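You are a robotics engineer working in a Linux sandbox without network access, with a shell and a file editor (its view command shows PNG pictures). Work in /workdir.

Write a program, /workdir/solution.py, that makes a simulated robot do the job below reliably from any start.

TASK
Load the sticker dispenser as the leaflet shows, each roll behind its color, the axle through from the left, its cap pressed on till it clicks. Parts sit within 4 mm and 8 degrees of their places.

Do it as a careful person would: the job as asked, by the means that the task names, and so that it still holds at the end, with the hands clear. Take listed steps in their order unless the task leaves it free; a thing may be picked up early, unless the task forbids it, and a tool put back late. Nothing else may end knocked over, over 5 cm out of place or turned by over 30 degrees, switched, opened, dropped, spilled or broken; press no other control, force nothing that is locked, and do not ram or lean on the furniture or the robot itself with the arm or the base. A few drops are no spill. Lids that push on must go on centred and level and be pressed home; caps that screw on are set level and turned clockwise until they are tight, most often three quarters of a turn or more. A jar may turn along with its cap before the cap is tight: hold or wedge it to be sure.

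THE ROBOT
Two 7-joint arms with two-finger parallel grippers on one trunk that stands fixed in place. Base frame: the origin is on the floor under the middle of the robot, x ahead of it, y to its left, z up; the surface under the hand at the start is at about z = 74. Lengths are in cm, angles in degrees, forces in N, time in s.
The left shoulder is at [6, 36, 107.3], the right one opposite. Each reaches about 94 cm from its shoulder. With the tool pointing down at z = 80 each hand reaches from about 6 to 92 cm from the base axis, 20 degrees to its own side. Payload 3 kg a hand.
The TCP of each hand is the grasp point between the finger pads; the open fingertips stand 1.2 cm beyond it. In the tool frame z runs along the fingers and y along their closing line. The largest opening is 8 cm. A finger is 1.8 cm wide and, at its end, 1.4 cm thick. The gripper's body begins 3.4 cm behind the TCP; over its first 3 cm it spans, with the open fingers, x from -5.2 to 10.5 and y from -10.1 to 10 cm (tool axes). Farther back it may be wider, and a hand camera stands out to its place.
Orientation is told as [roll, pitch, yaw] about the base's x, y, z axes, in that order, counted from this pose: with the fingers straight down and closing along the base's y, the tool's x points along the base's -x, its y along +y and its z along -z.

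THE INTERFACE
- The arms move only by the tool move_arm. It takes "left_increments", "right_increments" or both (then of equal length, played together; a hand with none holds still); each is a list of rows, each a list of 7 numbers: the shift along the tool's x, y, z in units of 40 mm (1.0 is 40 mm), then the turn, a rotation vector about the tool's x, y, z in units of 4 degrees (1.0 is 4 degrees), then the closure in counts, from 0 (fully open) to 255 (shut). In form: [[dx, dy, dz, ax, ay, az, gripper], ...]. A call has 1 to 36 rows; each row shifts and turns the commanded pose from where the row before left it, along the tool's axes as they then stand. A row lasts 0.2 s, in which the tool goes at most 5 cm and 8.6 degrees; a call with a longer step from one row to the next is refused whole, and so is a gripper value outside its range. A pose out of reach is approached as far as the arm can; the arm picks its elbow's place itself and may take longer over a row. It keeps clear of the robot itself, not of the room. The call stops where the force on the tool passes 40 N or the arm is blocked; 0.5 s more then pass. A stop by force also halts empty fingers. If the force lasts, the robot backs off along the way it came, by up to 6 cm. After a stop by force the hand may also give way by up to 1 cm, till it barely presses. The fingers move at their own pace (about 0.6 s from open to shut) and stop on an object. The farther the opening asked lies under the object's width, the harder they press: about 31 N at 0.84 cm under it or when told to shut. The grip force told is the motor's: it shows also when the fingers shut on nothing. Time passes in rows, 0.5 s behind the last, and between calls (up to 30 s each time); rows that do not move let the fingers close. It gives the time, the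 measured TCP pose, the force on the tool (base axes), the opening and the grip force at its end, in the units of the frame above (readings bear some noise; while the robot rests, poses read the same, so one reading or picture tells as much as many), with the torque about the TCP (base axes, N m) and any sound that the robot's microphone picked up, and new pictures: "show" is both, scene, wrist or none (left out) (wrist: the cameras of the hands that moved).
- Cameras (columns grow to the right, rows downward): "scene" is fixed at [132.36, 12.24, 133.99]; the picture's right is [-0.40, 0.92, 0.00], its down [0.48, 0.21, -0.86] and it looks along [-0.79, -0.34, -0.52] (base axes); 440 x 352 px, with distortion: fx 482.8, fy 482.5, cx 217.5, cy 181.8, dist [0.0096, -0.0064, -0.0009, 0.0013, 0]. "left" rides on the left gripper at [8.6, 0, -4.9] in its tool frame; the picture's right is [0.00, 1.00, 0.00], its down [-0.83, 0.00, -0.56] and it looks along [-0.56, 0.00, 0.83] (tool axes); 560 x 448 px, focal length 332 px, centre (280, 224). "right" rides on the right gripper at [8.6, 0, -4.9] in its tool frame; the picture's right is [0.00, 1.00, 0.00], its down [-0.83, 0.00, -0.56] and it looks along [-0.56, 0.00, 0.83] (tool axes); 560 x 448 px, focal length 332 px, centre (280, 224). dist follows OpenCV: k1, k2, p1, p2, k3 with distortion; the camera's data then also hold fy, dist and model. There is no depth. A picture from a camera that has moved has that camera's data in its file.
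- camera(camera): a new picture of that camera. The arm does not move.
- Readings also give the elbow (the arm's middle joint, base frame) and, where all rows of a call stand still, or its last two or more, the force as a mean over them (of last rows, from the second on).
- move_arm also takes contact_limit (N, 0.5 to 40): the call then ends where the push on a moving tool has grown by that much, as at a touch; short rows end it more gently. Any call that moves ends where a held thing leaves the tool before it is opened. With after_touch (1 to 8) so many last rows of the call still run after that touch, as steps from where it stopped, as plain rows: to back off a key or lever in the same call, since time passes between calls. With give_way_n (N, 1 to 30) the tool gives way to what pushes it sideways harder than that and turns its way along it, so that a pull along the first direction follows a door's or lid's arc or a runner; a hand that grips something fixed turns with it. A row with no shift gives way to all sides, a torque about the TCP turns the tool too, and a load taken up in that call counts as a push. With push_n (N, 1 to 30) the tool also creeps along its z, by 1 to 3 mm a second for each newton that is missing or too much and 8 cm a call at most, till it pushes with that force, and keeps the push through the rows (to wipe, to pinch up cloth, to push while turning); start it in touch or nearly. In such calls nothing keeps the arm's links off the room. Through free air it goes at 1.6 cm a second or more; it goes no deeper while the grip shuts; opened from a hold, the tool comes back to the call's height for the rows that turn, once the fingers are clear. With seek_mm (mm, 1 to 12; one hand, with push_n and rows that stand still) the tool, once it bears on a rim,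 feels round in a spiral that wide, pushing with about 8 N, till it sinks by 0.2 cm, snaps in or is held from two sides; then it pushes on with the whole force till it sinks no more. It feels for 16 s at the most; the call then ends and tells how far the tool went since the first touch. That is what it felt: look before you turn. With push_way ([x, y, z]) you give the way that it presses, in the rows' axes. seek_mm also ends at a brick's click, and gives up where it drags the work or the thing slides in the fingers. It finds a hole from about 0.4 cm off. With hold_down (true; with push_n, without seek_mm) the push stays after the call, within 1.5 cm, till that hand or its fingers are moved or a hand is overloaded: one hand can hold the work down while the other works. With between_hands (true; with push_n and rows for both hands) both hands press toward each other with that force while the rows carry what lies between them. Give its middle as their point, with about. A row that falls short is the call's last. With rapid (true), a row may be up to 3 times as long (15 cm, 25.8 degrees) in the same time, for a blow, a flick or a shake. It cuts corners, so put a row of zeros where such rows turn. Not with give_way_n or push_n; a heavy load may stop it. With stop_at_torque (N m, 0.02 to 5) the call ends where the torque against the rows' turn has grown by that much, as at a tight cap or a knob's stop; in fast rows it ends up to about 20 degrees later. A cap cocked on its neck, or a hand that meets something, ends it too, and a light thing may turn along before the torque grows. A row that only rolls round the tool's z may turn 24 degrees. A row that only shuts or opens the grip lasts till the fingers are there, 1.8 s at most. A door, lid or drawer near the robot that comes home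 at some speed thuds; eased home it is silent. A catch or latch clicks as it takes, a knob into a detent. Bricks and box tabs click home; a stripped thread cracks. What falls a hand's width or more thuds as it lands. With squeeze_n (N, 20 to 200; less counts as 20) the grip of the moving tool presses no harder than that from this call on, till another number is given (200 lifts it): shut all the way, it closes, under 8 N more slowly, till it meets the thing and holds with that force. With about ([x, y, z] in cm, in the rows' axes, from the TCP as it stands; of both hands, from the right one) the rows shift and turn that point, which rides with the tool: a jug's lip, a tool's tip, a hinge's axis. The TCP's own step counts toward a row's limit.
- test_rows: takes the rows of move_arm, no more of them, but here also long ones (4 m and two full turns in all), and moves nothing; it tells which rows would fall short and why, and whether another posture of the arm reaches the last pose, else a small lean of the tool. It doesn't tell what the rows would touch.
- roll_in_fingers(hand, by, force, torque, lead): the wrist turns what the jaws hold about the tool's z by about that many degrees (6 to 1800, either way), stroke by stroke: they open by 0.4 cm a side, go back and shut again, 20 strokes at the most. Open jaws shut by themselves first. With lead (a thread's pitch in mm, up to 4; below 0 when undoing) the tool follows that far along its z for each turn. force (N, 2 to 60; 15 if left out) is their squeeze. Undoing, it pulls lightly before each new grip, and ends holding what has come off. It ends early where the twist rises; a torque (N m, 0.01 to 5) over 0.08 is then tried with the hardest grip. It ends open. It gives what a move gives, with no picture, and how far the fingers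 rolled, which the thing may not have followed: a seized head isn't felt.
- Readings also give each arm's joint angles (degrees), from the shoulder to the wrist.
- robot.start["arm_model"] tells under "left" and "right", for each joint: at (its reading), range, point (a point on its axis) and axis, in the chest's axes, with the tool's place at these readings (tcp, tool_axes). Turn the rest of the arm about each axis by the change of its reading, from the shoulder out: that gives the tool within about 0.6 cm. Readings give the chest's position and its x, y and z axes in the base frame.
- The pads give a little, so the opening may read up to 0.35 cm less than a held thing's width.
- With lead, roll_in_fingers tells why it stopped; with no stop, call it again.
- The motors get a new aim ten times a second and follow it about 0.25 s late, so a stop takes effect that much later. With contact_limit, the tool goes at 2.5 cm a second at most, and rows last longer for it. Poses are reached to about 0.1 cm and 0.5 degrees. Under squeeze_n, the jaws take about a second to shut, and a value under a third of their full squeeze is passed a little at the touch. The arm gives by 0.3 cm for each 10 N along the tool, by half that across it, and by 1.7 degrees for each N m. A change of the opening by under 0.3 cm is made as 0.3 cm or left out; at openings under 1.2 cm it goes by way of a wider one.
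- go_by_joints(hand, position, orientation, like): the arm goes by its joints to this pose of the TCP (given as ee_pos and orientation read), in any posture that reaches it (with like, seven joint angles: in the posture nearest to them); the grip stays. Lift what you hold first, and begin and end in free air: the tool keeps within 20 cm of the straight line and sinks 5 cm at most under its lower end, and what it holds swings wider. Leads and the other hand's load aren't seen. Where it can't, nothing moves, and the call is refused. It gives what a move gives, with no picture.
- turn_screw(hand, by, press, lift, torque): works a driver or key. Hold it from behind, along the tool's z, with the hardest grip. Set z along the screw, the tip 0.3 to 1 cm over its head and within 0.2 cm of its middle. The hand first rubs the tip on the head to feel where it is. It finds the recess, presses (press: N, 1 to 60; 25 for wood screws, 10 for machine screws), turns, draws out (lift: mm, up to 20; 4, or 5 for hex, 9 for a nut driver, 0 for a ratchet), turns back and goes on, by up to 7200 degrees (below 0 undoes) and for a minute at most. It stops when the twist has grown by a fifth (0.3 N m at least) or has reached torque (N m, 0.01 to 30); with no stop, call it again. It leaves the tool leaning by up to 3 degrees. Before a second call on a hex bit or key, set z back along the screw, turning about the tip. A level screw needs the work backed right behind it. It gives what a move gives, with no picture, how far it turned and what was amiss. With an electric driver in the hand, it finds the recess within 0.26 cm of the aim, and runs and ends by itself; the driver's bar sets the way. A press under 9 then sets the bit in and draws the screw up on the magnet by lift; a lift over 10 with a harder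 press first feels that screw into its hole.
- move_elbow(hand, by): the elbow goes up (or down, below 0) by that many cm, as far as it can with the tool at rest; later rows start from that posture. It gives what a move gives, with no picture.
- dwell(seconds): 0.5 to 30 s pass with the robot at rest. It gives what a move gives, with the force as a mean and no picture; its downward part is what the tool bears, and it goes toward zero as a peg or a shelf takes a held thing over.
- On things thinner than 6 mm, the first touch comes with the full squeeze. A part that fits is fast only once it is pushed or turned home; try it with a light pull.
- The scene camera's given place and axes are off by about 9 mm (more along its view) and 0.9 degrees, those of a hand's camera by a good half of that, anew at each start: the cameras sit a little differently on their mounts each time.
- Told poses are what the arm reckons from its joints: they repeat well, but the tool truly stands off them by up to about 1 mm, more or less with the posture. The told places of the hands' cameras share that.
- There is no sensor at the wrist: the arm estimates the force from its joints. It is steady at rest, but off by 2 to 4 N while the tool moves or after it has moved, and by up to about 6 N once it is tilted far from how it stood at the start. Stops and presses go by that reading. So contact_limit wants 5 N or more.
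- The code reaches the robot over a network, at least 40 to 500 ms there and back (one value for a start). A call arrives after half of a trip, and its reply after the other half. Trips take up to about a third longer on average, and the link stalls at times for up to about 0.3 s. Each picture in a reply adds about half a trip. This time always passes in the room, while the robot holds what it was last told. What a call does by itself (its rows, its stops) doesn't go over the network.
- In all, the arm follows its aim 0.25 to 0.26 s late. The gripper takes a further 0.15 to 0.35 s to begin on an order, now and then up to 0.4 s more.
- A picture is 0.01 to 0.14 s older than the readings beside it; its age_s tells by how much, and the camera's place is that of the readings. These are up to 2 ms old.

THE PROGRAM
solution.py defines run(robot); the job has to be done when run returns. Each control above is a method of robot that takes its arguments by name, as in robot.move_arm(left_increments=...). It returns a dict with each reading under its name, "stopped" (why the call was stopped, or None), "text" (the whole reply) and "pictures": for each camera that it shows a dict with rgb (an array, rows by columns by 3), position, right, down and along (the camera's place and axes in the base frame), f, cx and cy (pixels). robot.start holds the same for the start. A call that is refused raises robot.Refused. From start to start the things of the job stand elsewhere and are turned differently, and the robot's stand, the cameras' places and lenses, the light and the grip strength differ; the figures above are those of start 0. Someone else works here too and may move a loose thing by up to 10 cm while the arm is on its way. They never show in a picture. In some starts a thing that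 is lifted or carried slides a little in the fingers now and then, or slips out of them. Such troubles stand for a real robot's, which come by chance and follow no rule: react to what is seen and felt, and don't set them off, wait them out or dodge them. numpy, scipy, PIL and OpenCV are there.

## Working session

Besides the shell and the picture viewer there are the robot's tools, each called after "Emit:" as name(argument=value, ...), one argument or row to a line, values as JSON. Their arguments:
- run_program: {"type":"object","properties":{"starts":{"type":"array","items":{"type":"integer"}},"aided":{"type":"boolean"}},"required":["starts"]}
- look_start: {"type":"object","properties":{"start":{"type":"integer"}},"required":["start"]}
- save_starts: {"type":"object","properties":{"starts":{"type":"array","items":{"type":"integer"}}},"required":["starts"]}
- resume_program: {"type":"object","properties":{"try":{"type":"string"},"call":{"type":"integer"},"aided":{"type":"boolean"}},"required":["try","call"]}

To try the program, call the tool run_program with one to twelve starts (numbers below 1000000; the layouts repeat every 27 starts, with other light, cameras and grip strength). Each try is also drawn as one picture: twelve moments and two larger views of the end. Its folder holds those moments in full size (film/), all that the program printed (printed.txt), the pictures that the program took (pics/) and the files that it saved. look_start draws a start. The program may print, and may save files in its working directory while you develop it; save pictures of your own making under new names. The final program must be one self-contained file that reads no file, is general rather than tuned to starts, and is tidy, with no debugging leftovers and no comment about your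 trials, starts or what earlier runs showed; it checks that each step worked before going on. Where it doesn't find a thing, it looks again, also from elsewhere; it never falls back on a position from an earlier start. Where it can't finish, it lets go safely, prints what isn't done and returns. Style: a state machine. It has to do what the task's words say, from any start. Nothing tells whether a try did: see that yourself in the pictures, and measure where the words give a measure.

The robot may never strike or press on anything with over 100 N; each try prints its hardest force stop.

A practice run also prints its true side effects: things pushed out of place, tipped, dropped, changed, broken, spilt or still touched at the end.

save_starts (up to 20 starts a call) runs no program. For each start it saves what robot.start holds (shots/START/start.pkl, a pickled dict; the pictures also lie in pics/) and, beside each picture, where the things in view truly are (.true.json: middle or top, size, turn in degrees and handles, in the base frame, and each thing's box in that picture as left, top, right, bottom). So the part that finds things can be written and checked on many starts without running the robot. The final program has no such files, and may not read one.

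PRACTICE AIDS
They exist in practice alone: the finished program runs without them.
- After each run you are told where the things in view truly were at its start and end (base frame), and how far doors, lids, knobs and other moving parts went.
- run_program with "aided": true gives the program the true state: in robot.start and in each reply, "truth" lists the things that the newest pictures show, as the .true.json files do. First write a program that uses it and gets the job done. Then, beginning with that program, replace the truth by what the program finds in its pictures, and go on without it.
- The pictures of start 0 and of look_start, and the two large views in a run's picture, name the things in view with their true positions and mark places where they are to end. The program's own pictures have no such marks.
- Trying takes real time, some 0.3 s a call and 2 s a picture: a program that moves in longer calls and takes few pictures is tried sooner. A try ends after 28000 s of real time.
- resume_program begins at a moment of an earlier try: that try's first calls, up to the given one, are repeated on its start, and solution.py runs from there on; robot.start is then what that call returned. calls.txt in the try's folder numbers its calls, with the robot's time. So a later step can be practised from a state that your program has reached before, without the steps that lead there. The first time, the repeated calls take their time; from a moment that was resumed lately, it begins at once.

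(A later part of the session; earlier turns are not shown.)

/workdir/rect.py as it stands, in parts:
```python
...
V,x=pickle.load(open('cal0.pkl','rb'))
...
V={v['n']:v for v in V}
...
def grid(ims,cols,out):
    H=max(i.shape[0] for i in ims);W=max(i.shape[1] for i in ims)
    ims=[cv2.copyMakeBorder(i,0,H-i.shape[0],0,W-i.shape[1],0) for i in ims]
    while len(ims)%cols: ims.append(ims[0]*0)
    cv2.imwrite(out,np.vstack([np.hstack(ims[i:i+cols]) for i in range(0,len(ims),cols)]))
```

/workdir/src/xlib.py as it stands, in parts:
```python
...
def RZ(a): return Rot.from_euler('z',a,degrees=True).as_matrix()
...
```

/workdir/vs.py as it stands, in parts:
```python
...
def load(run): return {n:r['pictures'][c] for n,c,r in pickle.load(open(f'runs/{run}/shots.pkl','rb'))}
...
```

View /workdir/v/a.png

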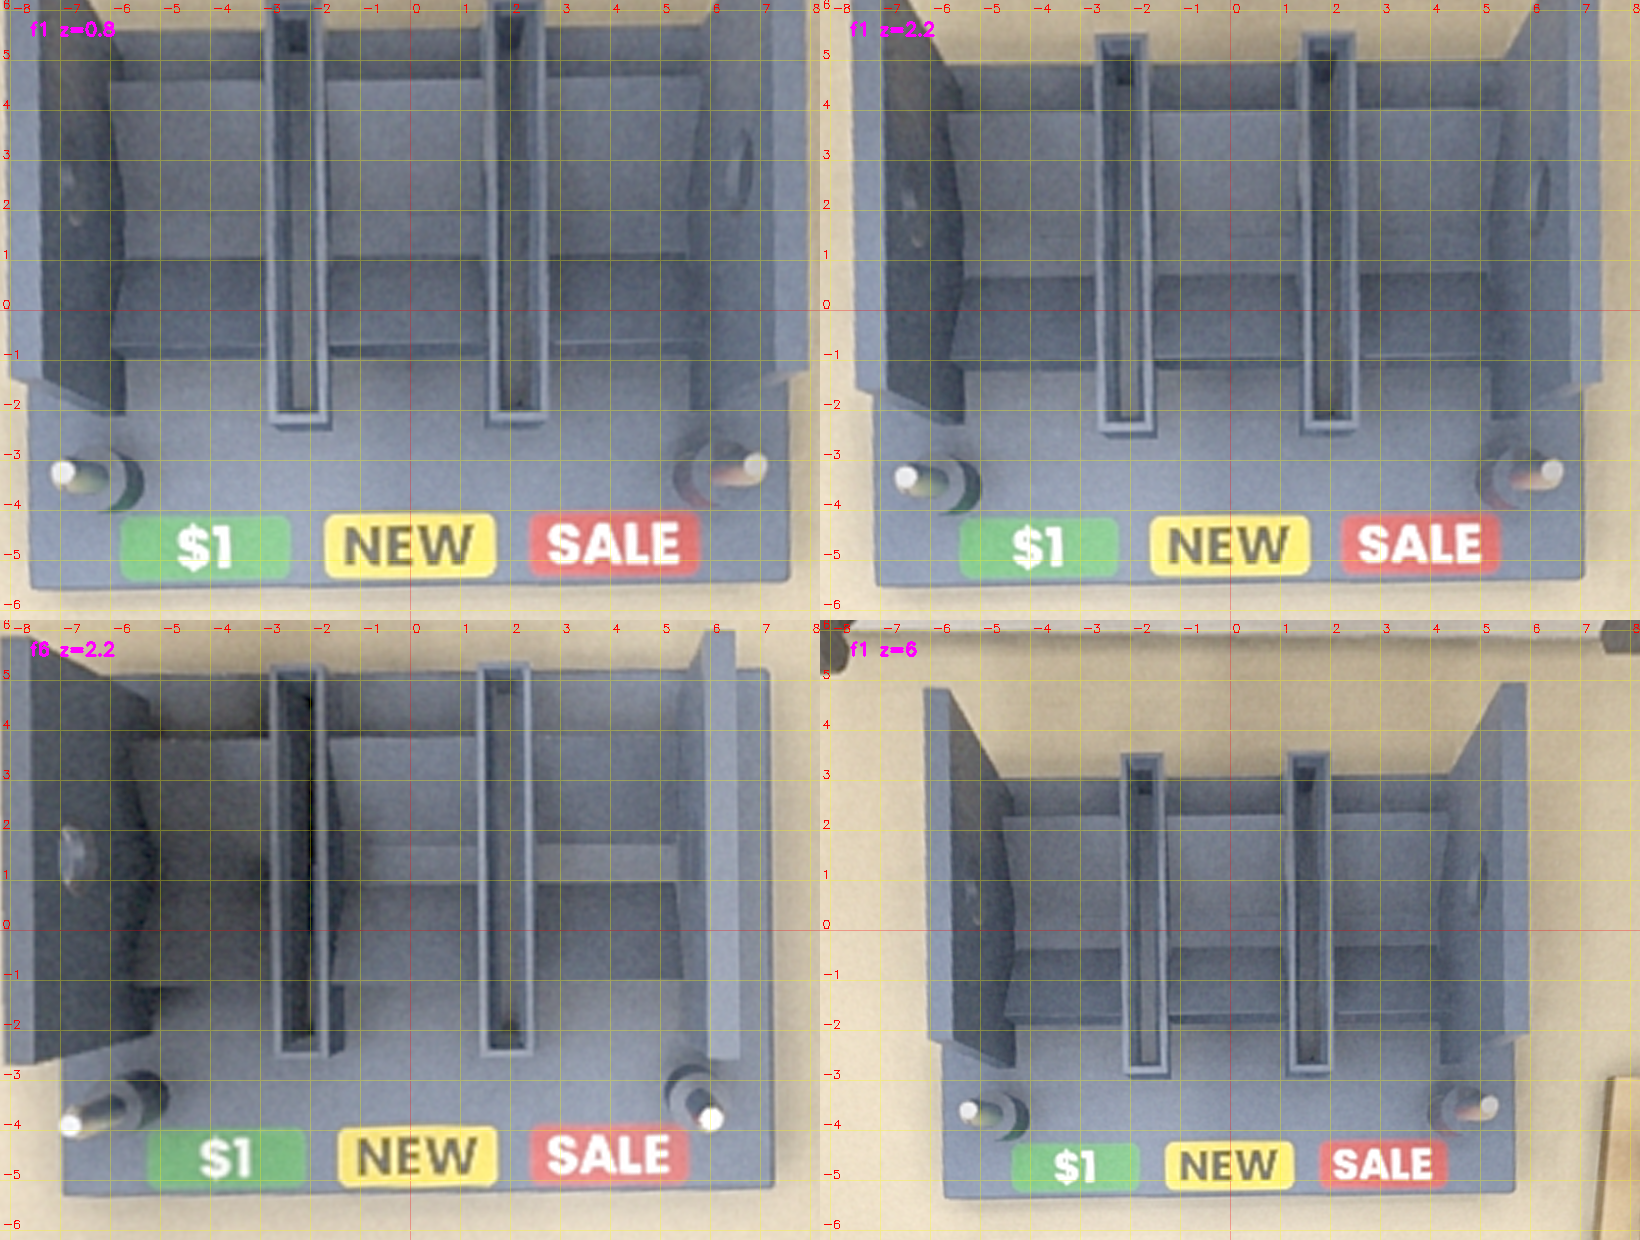

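View /workdir/v/b.png

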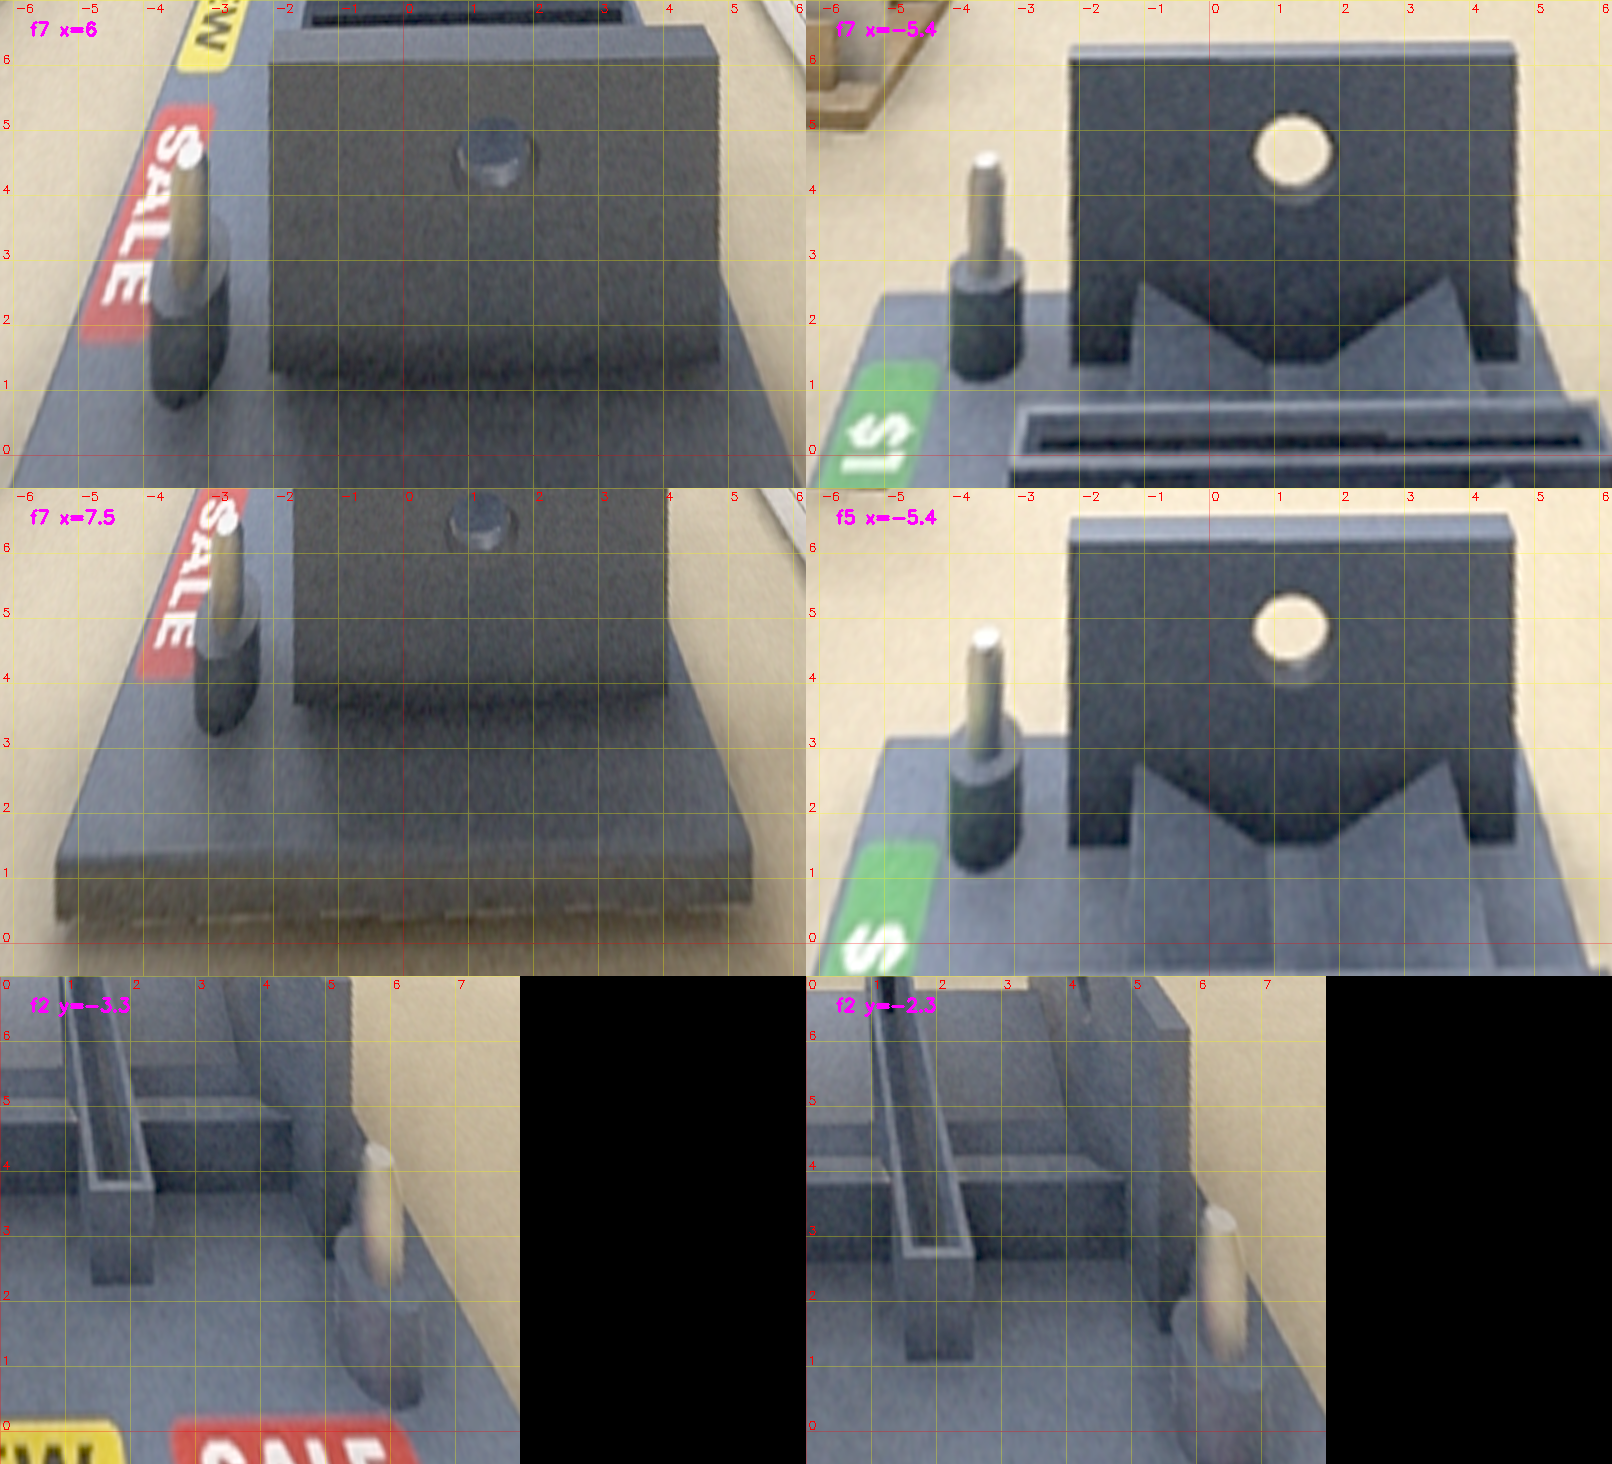

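```bash
cd /workdir; cat > src/k0.py <<'E'
import numpy as np, cv2
from scipy.spatial.transform import Rotation as Rot
from scipy import ndimage
EYE=np.eye(3)
def unit(v): return v/np.linalg.norm(v,axis=-1,keepdims=True)
class Shape:
    def __init__(s,step=.4):
        s.step=step; s.P=[];s.T=[];s.boxes=[];s.cyls=[];s.sil=[]
    def line(s,a,b,n=None):
        a=np.array(a,float);b=np.array(b,float);L=np.linalg.norm(b-a)
        n=n or max(1,int(round(L/s.step-.3)))
        t=(np.arange(n)+1)/(n+1)
        s.P.append(a+t[:,None]*(b-a));s.T.append(np.tile((b-a)/L,(n,1)))
    def loop(s,pts):
        for i in range(len(pts)): s.line(pts[i-1],pts[i])
    def rect(s,x0,x1,y0,y1,z): s.loop([(x0,y0,z),(x1,y0,z),(x1,y1,z),(x0,y1,z)])
    def box(s,x0,x1,y0,y1,z0,z1,foot=True,edges=True,bore=None):
        x0,x1=sorted((x0,x1));y0,y1=sorted((y0,y1))
        s.boxes.append((np.array([x0,y0,z0]),np.array([x1,y1,z1]),bore))
        if not edges: return
        s.rect(x0,x1,y0,y1,z1)
        if foot: s.rect(x0,x1,y0,y1,z0)
        for x in (x0,x1):
            for y in (y0,y1): s.line((x,y,z0),(x,y,z1))
    def circle(s,c,ax,r,n=16):
        a=(np.arange(n)+.5)*2*np.pi/n;u=EYE[(ax+1)%3];v=EYE[(ax+2)%3]
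        s.P.append(np.array(c)+r*(np.cos(a)[:,None]*u+np.sin(a)[:,None]*v));s.T.append(np.cos(a)[:,None]*v-np.sin(a)[:,None]*u)
    def cyl(s,c,ax,r,a0,a1,rims=(1,1),n=16,ns=4):
        c=np.array(c,float);c[ax]=0
        s.cyls.append((c,ax,r,a0,a1,ns))
        for a,k in zip((a0,a1),rims):
            if k: s.circle(c+EYE[ax]*a,ax,r,n)
    def samples(s,eye):
        P=list(s.P);T=list(s.T)
        for c,ax,r,a0,a1,ns in s.cyls:
            w=eye-c;w[ax]=0;d=np.linalg.norm(w);w/=d
            k=min(r/d,1);side=np.cross(EYE[ax],w)
            t=a0+(a1-a0)*(np.arange(ns)+1)/(ns+1)
            for sg in (-1,1):
                P.append(c+r*(k*w+sg*np.sqrt(1-k*k)*side)+t[:,None]*EYE[ax]);T.append(np.tile(EYE[ax],(ns,1)))
        return np.vstack(P),np.vstack(T)
    def hides(s,P,eye,m=.015):
        D=eye-P;D=np.where(abs(D)<1e-9,1e-9,D);hid=np.zeros(len(P),bool)
        for lo,hi,bore in s.boxes:
            a=(lo+m-P)/D;b=(hi-m-P)/D
            t0=np.maximum(np.minimum(a,b).max(1),0);t1=np.minimum(np.maximum(a,b).min(1),1)
            h=t1>t0
            if bore is not None:
                ins=lambda t:np.hypot((P+t[:,None]*D)[:,1]-bore[0],(P+t[:,None]*D)[:,2]-bore[1])<bore[2]+m
                h&=~(ins(t0)&ins(t1))
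            hid|=h
        for c,ax,r,a0,a1,_ in s.cyls:
            o=[i for i in range(3) if i!=ax];p=(P-c)[:,o];d=D[:,o]
            A=(d*d).sum(1);B=(p*d).sum(1);disc=B*B-A*((p*p).sum(1)-(r-m)**2);q=np.sqrt(np.maximum(disc,0))
            a=(a0+m-P[:,ax])/D[:,ax];b=(a1-m-P[:,ax])/D[:,ax]
            t0=np.maximum(np.maximum((-B-q)/A,np.minimum(a,b)),0);t1=np.minimum(np.minimum((-B+q)/A,np.maximum(a,b)),1)
            hid|=(disc>0)&(t1>t0)
        return hid
def prep(rgb):
    im=(rgb.astype(np.float32)/255)
    im=np.sqrt(im+.01)
    Y=im@np.float32([.3,.55,.15])
    return cv2.GaussianBlur(np.dstack([Y,(im[...,0]-im[...,1])*.7,(Y-im[...,2])*.7]),(0,0),.6)
def search(im,uv,nrm,rng):
    t=np.arange(-rng-1,rng+1.01,.5);tg=nrm[:,::-1]*[1,-1]
    prof=0
    for k in (-1.5,-.5,.5,1.5):
        q=(uv[:,None]+t[None,:,None]*nrm[:,None]+k*tg[:,None]).astype(np.float32)
        prof=prof+cv2.remap(im,q[...,0],q[...,1],cv2.INTER_CUBIC,borderMode=cv2.BORDER_REPLICATE)/4
    g=np.linalg.norm(prof[:,2:]-prof[:,:-2],axis=2);t=t[1:-1]
    a,b,c=g[:,:-2],g[:,1:-1],g[:,2:];t=t[1:-1]
    pk=(b>a)&(b>=c)&(b>.008)
    sc=pk*np.sqrt(np.minimum(b,.1))*np.exp(-.5*(t/(.6*rng))**2)
    i=sc.argmax(1);r=np.arange(len(i));a,b,c=a[r,i],b[r,i],c[r,i]
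    off=t[i]+.25*(a-c)/np.minimum(a-2*b+c,-1e-9)
    ok=sc[r,i]>0
    return np.where(ok,off,0),np.where(ok,b,0)
E
cat > fitdim.py <<'E'
from rect import *
from k0 import *
from scipy.optimize import least_squares
for v in V.values(): v['im']=prep(v['rgb'])
def fingermask(uv): return (uv[:,1]>325)&((uv[:,0]<165)|(uv[:,0]>395))
def fit(build,p0,fixed,o,R,names,freecam=False,rngs=(5,4,3,2,2,1.5,1.5),out='v/a.png',show=(),sc=3,posefree=(0,1,2,5),F=332.4,freef=False):
    keys=[k for k in p0 if k not in fixed];p=dict(p0);o=np.array(o,float)
    cams={n:[V[n]['R'].copy(),V[n]['p'].copy()] for n in names}
    def pr(cam,P,F):
        q=(P-cam[1])@cam[0];return q[:,:2]/q[:,2:]*F+[279.5,223.5]
    for it,rng in enumerate(rngs):
        Js=[];rs=[];ws=[];nk=len(keys);N=nk+7+6*len(names);dbg={}
        sh=build(p);shd=[build({**p,k:p[k]+1e-5}) for k in keys]
        for vi,n in enumerate(names):
            cam=cams[n];eye=(cam[1]-o)@R
            P,T=sh.samples(eye);W=P@R.T+o;uv=pr(cam,W,F);t=pr(cam,W+.01*T@R.T,F)-uv
            ok=~sh.hides(P,eye)&(uv>6).all(1)&(uv<[553,441]).all(1)&~fingermask(uv)&(((W-cam[1])@cam[0])[:,2]>3)
            nr=unit(t[:,::-1]*[1,-1])[ok];uv=uv[ok];W=W[ok]
            if ok.sum()<5: continue
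            off,g=search(V[n]['im'],uv,nr,rng);dbg[n]=(uv,nr,off,g)
            J=np.zeros((len(uv),N));d=lambda W2,c=cam,F2=F:((pr(c,W2,F2)-uv)*nr).sum(1)/1e-5
            for j,s2 in enumerate(shd):
                P2=s2.samples(eye)[0]
                if len(P2)==len(P): J[:,j]=d(P2[ok]@R.T+o)
            for j in range(3):
                J[:,nk+j]=d(W+1e-5*EYE[j]);J[:,nk+3+j]=d(W+1e-5*np.cross(EYE[j],W-o))
                J[:,nk+7+6*vi+j]=-J[:,nk+j];J[:,nk+10+6*vi+j]=d(W-1e-5*np.cross(EYE[j],W-cam[1]))
            J[:,nk+6]=d(W,cam,F+1e-5)
            Js.append(J);rs.append(off);ws.append(np.minimum(g/.04,1))
        J=np.vstack(Js);r=np.hstack(rs);w0=np.hstack(ws)
        sig=np.r_[np.full(nk,.02 if it>1 else .002),[1 if j in posefree else 1e-6 for j in range(6)],1 if freef else 1e-6,np.tile([.02]*3+[.001]*3 if freecam else [.003]*3+[.0001]*3,len(names))]
        x=np.zeros(N)
        for k in range(6):
            e=r-J@x;w=w0/(1+(e/(rng*.3))**2)
            H=J.T@(J*w[:,None])+np.diag(1/sig**2)*.1;x=np.linalg.solve(H,J.T@(w*r))
        for j,k in enumerate(keys): p[k]+=x[j]
        o=o+x[nk:nk+3];R=Rot.from_rotvec(x[nk+3:nk+6]).as_matrix()@R;F+=x[nk+6]
        for vi,n in enumerate(names):
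            y=x[nk+7+6*vi:][:6];cams[n][1]=cams[n][1]+y[:3];cams[n][0]=Rot.from_rotvec(y[3:]).as_matrix()@cams[n][0]
    print('res',np.median(abs(e[w0>0])),'o',o.round(2),Rot.from_matrix(R).as_euler('xyz',degrees=True).round(2),'F',F)
    print({k:round(float(v),3) for k,v in p.items()})
    ims=[]
    for n in show:
        uv,nr,off,g=dbg[n];lo=np.maximum(uv.min(0)-12,0).astype(int);hi=(uv.max(0)+12).astype(int)
        im=cv2.resize((255*(V[n]['rgb'][lo[1]:hi[1],lo[0]:hi[0],::-1]/255.)**.6).astype(np.uint8),None,fx=sc,fy=sc,interpolation=cv2.INTER_CUBIC)
        for q,of,gg in zip(uv,off,g):
            cv2.circle(im,tuple(np.round(((q-lo+.5)*sc-.5)*16).astype(int).tolist()),20,(0,255,0) if gg>0 and abs(of)<.6 else (0,0,255),-1,cv2.LINE_AA,4)
        ims.append(im[::-1,::-1].copy())
    if ims: grid(ims,2,out)
    return p,o,R,cams
def frame(p):
    s=Shape();g=p
    s.box(-g['L'],g['L'],-g['W'],g['W'],0,g['h'],foot=False)
    for sg in (-1,1):
        s.box(sg*g['wi'],sg*g['wo'],g['y']-g['ww'],g['y']+g['ww'],g['h'],g['H'],bore=(g['hy'],g['hz'],g['hr']))
        s.circle((sg*g['wi'],g['hy'],g['hz']),0,g['hr']);s.circle((sg*g['wo'],g['hy'],g['hz']),0,g['hr2'])
        s.box(sg*g['sx']-g['so'],sg*g['sx']+g['so'],g['sy']-g['sl'],g['sy']+g['sl'],g['h'],g['sz'],foot=False)
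        s.rect(sg*g['sx']-g['si'],sg*g['sx']+g['si'],g['sy']-g['sli'],g['sy']+g['sli'],g['sz'])
        s.cyl((sg*g['px'],g['py'],0),2,g['pr'],g['h'],g['pz'],ns=2)
        s.cyl((sg*g['px'],g['py'],0),2,g['qr'],g['pz'],g['qz']-.3,rims=(0,0),ns=3)
        s.circle((sg*g['px'],g['py'],g['qz']),2,g['tr'],8)
        s.line((-5.2,g['y']+sg*g['vw'],g['vz']),(-2.9,g['y']+sg*g['vw'],g['vz']));s.line((-1.3,g['y']+sg*g['vw'],g['vz']),(1.3,g['y']+sg*g['vw'],g['vz']));s.line((2.9,g['y']+sg*g['vw'],g['vz']),(5.2,g['y']+sg*g['vw'],g['vz']))
        s.box(-5.6,5.6,g['y']+sg*2.2,g['y']+sg*2.4,1,2.3,edges=False)
    for k in (-1,0,1):
        for sg in (-1,1):
            s.line((k*g['lx']-1.6,g['ly']+sg*g['lh'],g['h']),(k*g['lx']+1.6,g['ly']+sg*g['lh'],g['h']))
            s.line((k*g['lx']+sg*g['lw'],g['ly']-.5,g['h']),(k*g['lx']+sg*g['lw'],g['ly']+.5,g['h']),3)
    return s
if __name__=='__main__':
    p0=dict(L=7.5,W=5.5,h=1.,wi=5.65,wo=6.15,y=1.3,ww=3.5,H=6.,hy=1.3,hz=4.5,hr=.6,hr2=.65,sx=2.05,so=.5,sy=1.3,sl=3.8,sz=2.5,si=.3,sli=3.6,px=5.8,py=-3.4,pr=.6,pz=2.5,qr=.27,qz=4.4,tr=.2,vw=2.4,vz=2.4,lx=4.05,ly=-4.7,lh=.6,lw=1.68)
    names=[f'f{i}' for i in range(13)]+['frameF','frameT','frameR']
    p,o,R,cams=fit(frame,p0,['L','H'],[57,-26.4,74.1],RZ(179.4),names,freecam=True,rngs=(6,5,4,3,3,2,2,2,1.5,1.5,1.5),show=['f0','f4','f7','f10'],freef=True)
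    pickle.dump((p,o,R,cams),open('frame0.pkl','wb'))
    for n in names: print(n,((cams[n][1]-V[n]['pc'])@V[n]['Rc']).round(2),np.degrees(Rot.from_matrix(V[n]['Rc'].T@cams[n][0]).as_rotvec()).round(2))
E
python3 fitdim.py
```

```text
res 0.164019353190901 o [ 57.05 -26.38  73.95] [ -0.     0.   179.56] F 332.73779572220235
{'L': 7.5, 'W': 5.497, 'h': 1.166, 'wi': 5.535, 'wo': 6.045, 'y': 1.405, 'ww': 3.512, 'H': 6.0, 'hy': 1.416, 'hz': 4.632, 'hr': 0.51, 'hr2': 0.49, 'sx': 2.015, 'so': 0.539, 'sy': 1.338, 'sl': 3.779, 'sz': 2.794, 'si': 0.374, 'sli': 3.631, 'px': 5.794, 'py': -3.423, 'pr': 0.585, 'pz': 2.56, 'qr': 0.292, 'qz': 4.297, 'tr': 0.182, 'vw': 2.43, 'vz': 2.581, 'lx': 4.031, 'ly': -4.711, 'lh': 0.63, 'lw': 1.679}
f0 [0.12 0.18 0.13] [-0.13  0.44  0.17]
f1 [0.11 0.18 0.14] [-0.25  0.39  0.19]
f2 [0.14 0.22 0.12] [0.03 0.44 0.16]
f3 [0.09 0.17 0.15] [-0.2   0.5   0.17]
f4 [0.06 0.2  0.13] [-0.17  0.45  0.14]
f5 [0.03 0.19 0.12] [-0.04  0.51  0.17]
f6 [0.07 0.19 0.13] [-0.24  0.46  0.19]
f7 [0.04 0.17 0.07] [-0.07  0.56  0.24]
f8 [0.06 0.15 0.14] [-0.14  0.52  0.19]
f9 [0.09 0.23 0.12] [-0.08  0.43  0.19]
f10 [0.05 0.19 0.11] [-0.12  0.55  0.2 ]
f11 [0.04 0.17 0.11] [-0.22  0.58  0.17]
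f12 [0.04 0.18 0.12] [-0.26  0.57  0.11]
frameF [0.12 0.16 0.14] [-0.15  0.42  0.11]
frameT [0.09 0.2  0.19] [-0.23  0.41  0.18]
frameR [0.07 0.17 0.14] [-0.02  0.51  0.13]
```

View /workdir/v/a.png

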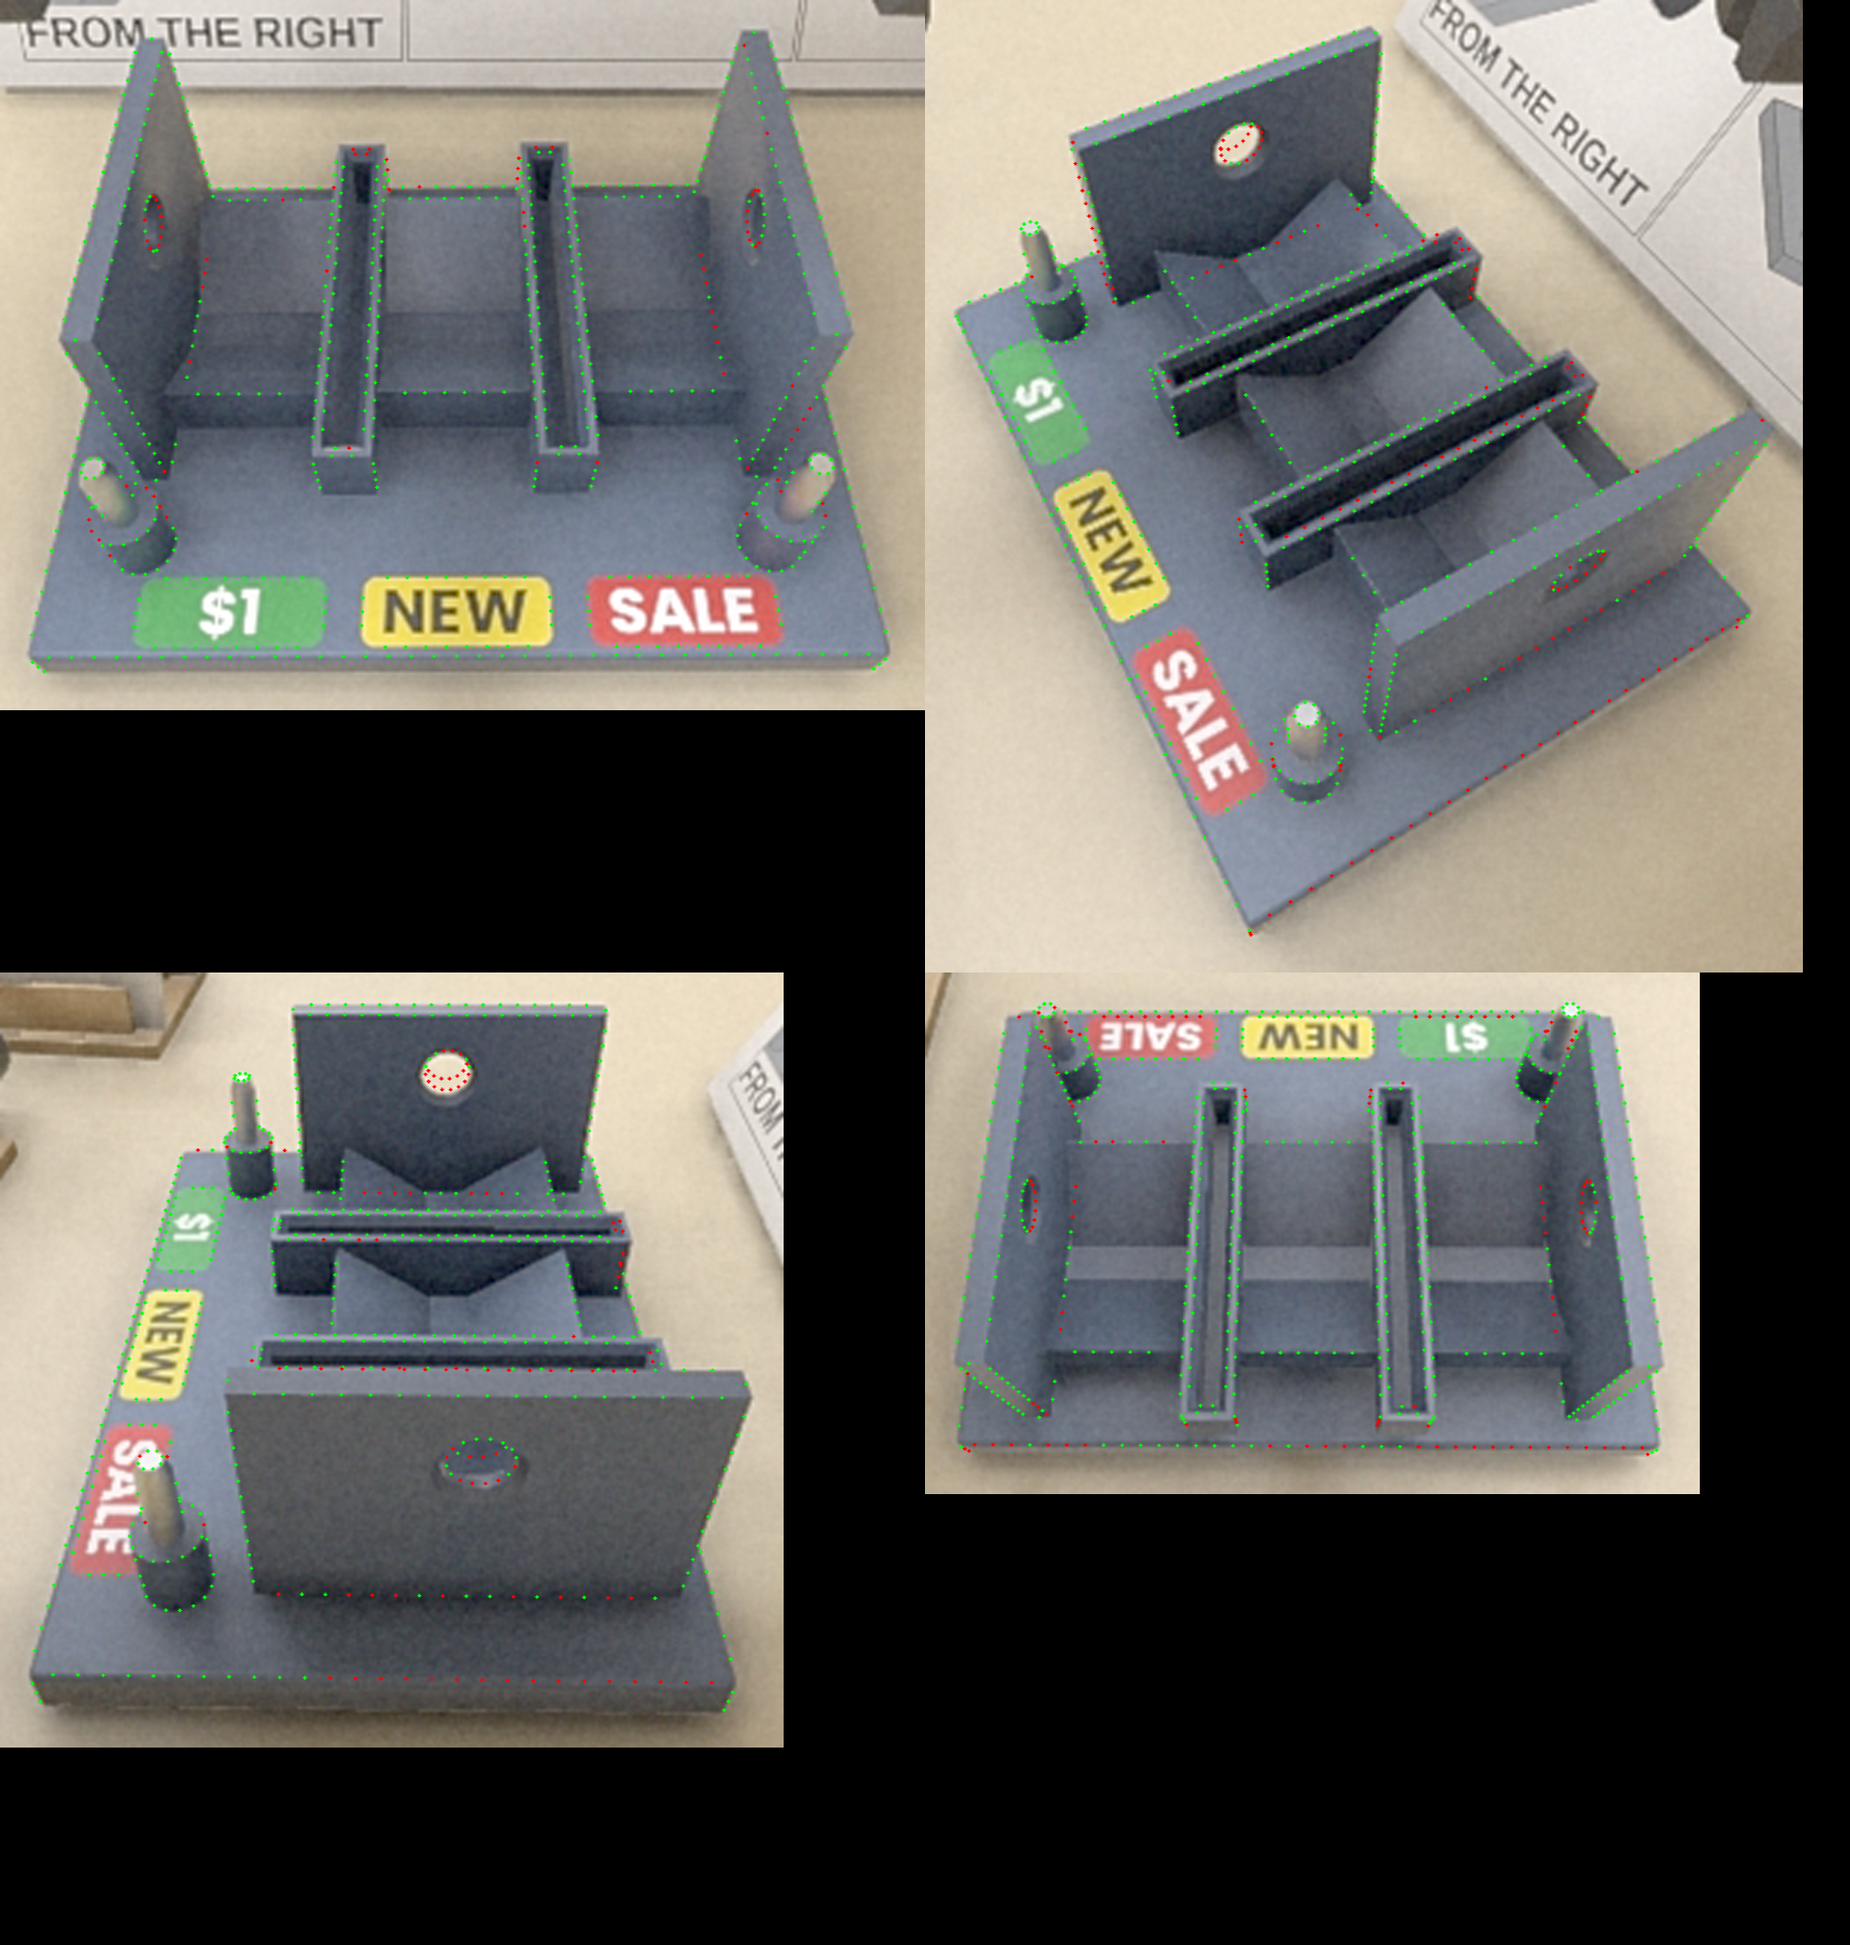

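```bash
cd /workdir; cat > f2.py <<'E'
from fitdim import *
p0=dict(L=7.5,W=5.5,h=1.2,wi=5.55,wo=6.05,y=1.4,ww=3.5,H=6.,hy=1.4,hz=4.4,hr=.65,hr2=.65,sx=2.0,so=.54,sy=1.4,sl=3.85,sz=2.8,si=.35,sli=3.65,px=5.8,py=-3.4,pr=.6,pz=2.6,qr=.29,qz=4.3,tr=.2,vw=2.4,vz=2.6,lx=4.03,ly=-4.7,lh=.63,lw=1.68)
names=[f'f{i}' for i in range(13)]+['frameF','frameT','frameR']
_,o,R,cams=pickle.load(open('frame0.pkl','rb'))
for n in names: V[n]['R'],V[n]['p']=cams[n]
p,o,R,cams=fit(frame,p0,['L','H'],o,R,names,freecam=True,rngs=(2,2,2,2,1.5,1.5,1.5,1.5,1.5),show=['f0','f4','f7','f10'],freef=False)
pickle.dump((p,o,R,cams),open('frame1.pkl','wb'))
for n in names: V[n]['R'],V[n]['p']=cams[n]
g=[-.1,2.9,3,6.2]
grid([rect(n,o,R,(1,2),x,g,130,.5) for n,x in [('f7',6.05),('f5',6.05),('f8',6.05),('f7',-5.55),('f5',-5.55),('f4',-5.55)]]+[rect('f1',o,R,(0,1),2.8,[.5,3.5,3,6.2],130,.5),rect('f10',o,R,(0,1),2.8,[.5,3.5,3,6.2],130,.5),rect('f2',o,R,(0,2),-3.4,[4.3,7.3,1.8,5],130,.8),rect('f7',o,R,(1,2),5.8,[-4.9,-1.9,1.8,5],130,.8),rect('f7',o,R,(1,2),-5.8,[-4.9,-1.9,1.8,5],130,.8),rect('f2',o,R,(0,2),-5.5,[4.8,7.8,-1,2.2],130,.6)],4,'v/b.png')
E
python3 f2.py
```

```text
res 0.15815137591146367 o [ 57.05 -26.37  73.95] [  0.     0.   179.57] F 332.4000000000747
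{'L': 7.5, 'W': 5.5, 'h': 1.169, 'wi': 5.539, 'wo': 6.049, 'y': 1.408, 'ww': 3.515, 'H': 6.0, 'hy': 1.408, 'hz': 4.387, 'hr': 0.701, 'hr2': 0.695, 'sx': 2.017, 'so': 0.539, 'sy': 1.411, 'sl': 3.847, 'sz': 2.792, 'si': 0.374, 'sli': 3.712, 'px': 5.798, 'py': -3.424, 'pr': 0.586, 'pz': 2.56, 'qr': 0.292, 'qz': 4.297, 'tr': 0.182, 'vw': 2.432, 'vz': 2.58, 'lx': 4.033, 'ly': -4.714, 'lh': 0.63, 'lw': 1.68}
```

View /workdir/v/b.png

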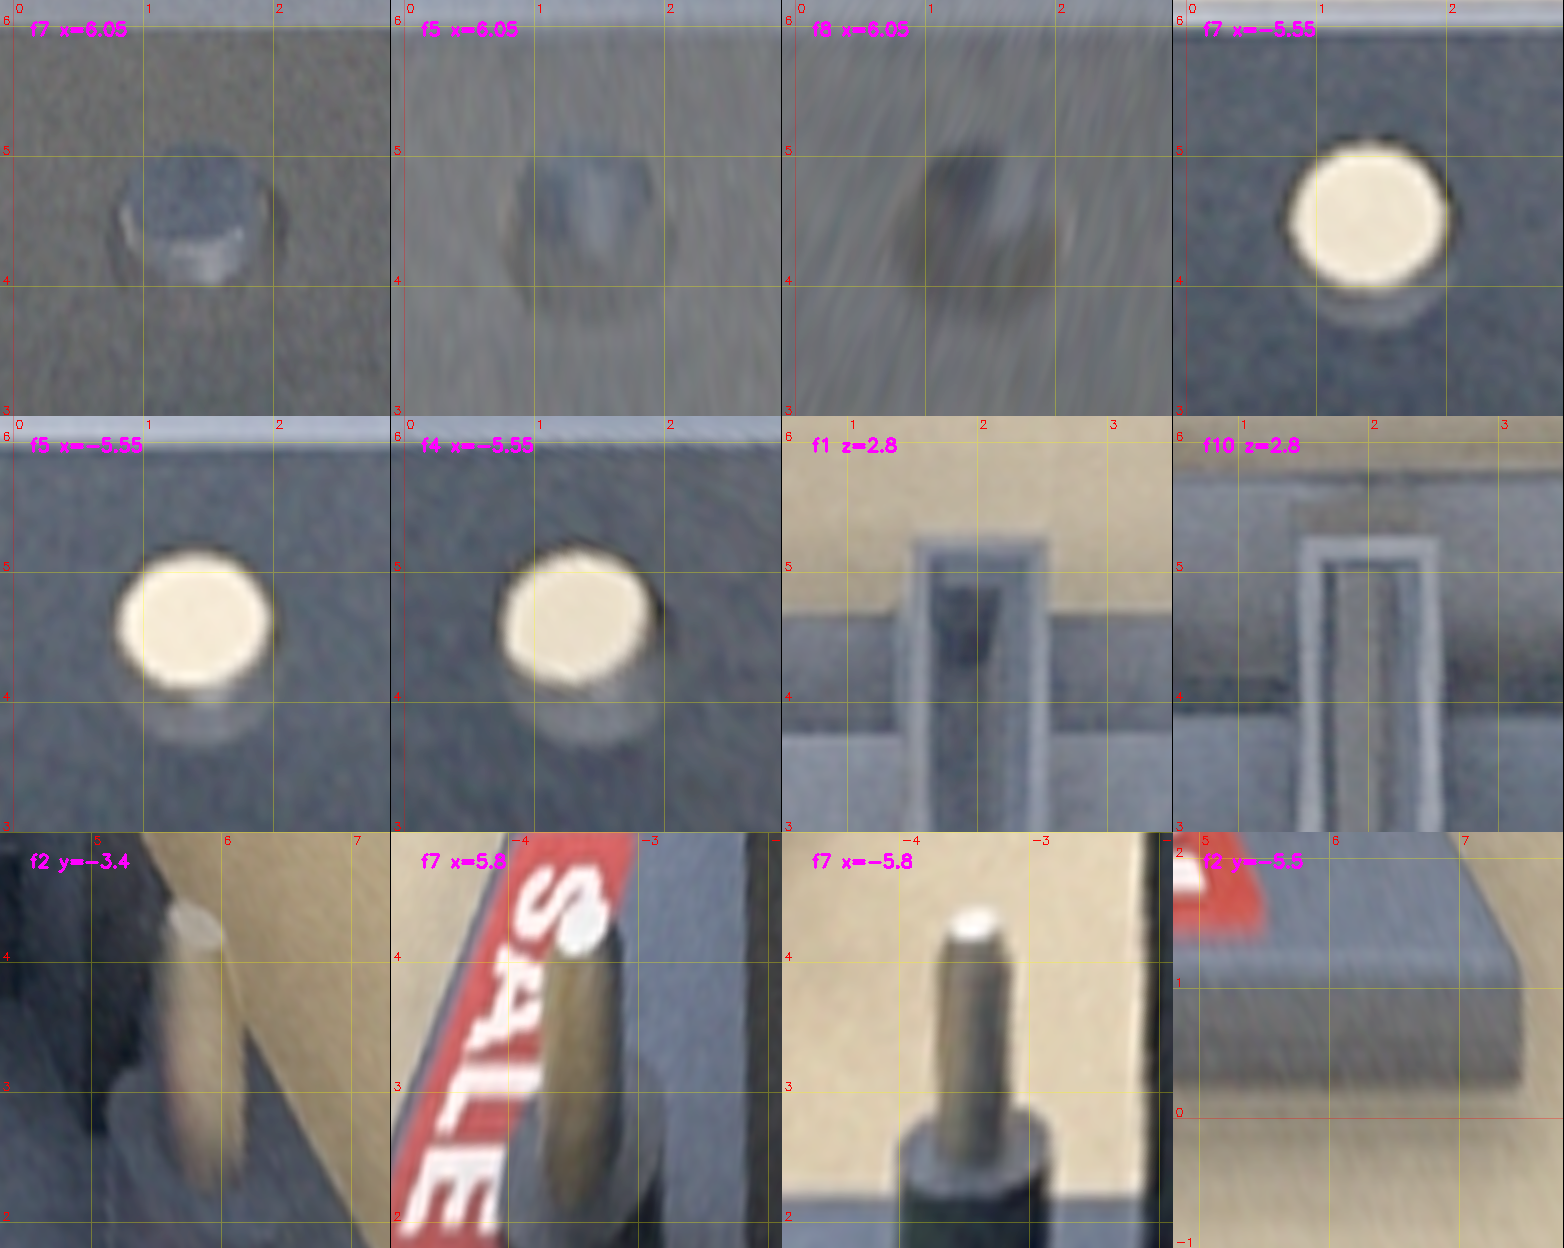

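```bash
cd /workdir; python3 - <<'E'
import pickle,numpy as np
from scipy.spatial.transform import Rotation as Rot
V,x=pickle.load(open('cal0.pkl','rb'));D={v['n']:v for v in V}
_,o,R,cams=pickle.load(open('frame1.pkl','rb'))
a=np.array([[*Rot.from_matrix(D[n]['Rc'].T@c[0]).as_rotvec(),*((c[1]-D[n]['pc'])@D[n]['Rc'])] for n,c in cams.items()])
print(a.mean(0),a.std(0))
pickle.dump((V,a.mean(0)),open('cal0.pkl','wb'))
E
python3 -c "
from rect import *
R=RZ(-5.8);o=np.array([60.7,-13.7,73.95])
g=[-8.5,8.5,-2.5,4]
grid([rect('a2',o,R,(0,2),0,g,90,.9),rect('a1',o,R,(0,1),2.3,[-8.5,8.5,-2.5,2.5],90,.9),rect('a1',o,R,(0,1),.5,[-8.5,8.5,-2.5,2.5],90,.9)],1,'v/a.png')
o=np.array([75.65,-15.85,73.95])
grid([rect('p1',o,R,(1,2),-2.45,[-5,5,-.5,9],55,1),rect('p0',o,R,(1,2),-2.45,[-5,5,-.5,9],55,1),rect('p3',o,R,(0,2),3.5,[-5,5,-.5,9],55,1),rect('p4',o,R,(0,1),.6,[-5,5,-5,5],55,1),rect('p4',o,R,(0,1),8,[-5,5,-5,5],55,1),rect('p3',o,R,(0,2),2.5,[-5,5,-.5,9],55,1)],3,'v/b.png')
o=np.array([38,-20.1,73.95])
grid([rect('r1',o,R,(0,1),.5,[-10,10,-5,5],40,.8),rect('r0',o,R,(0,1),.5,[-10,10,-5,5],40,.8),rect('r3',o,R,(1,2),-7.25,[-5,5,-1,8],60,.8),rect('f0',o,R,(1,2),7.25,[-5,5,-1,8],60,.8),rect('b1',np.array([88,-30.3,73.95]),RZ(149),(0,1),1.4,[-7.5,7.5,-2,2],55,1),rect('c3',np.array([55.7,-3.2,73.95]),RZ(0),(1,2),0,[-2,2,-1,3],100,.5)],2,'v/c.png')
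"
```

```text
[-0.00278223  0.00850238  0.00299283  0.07667733  0.17910667  0.12809716] [0.00162258 0.0011166  0.00069511 0.02982783 0.02235283 0.0251329 ]
```

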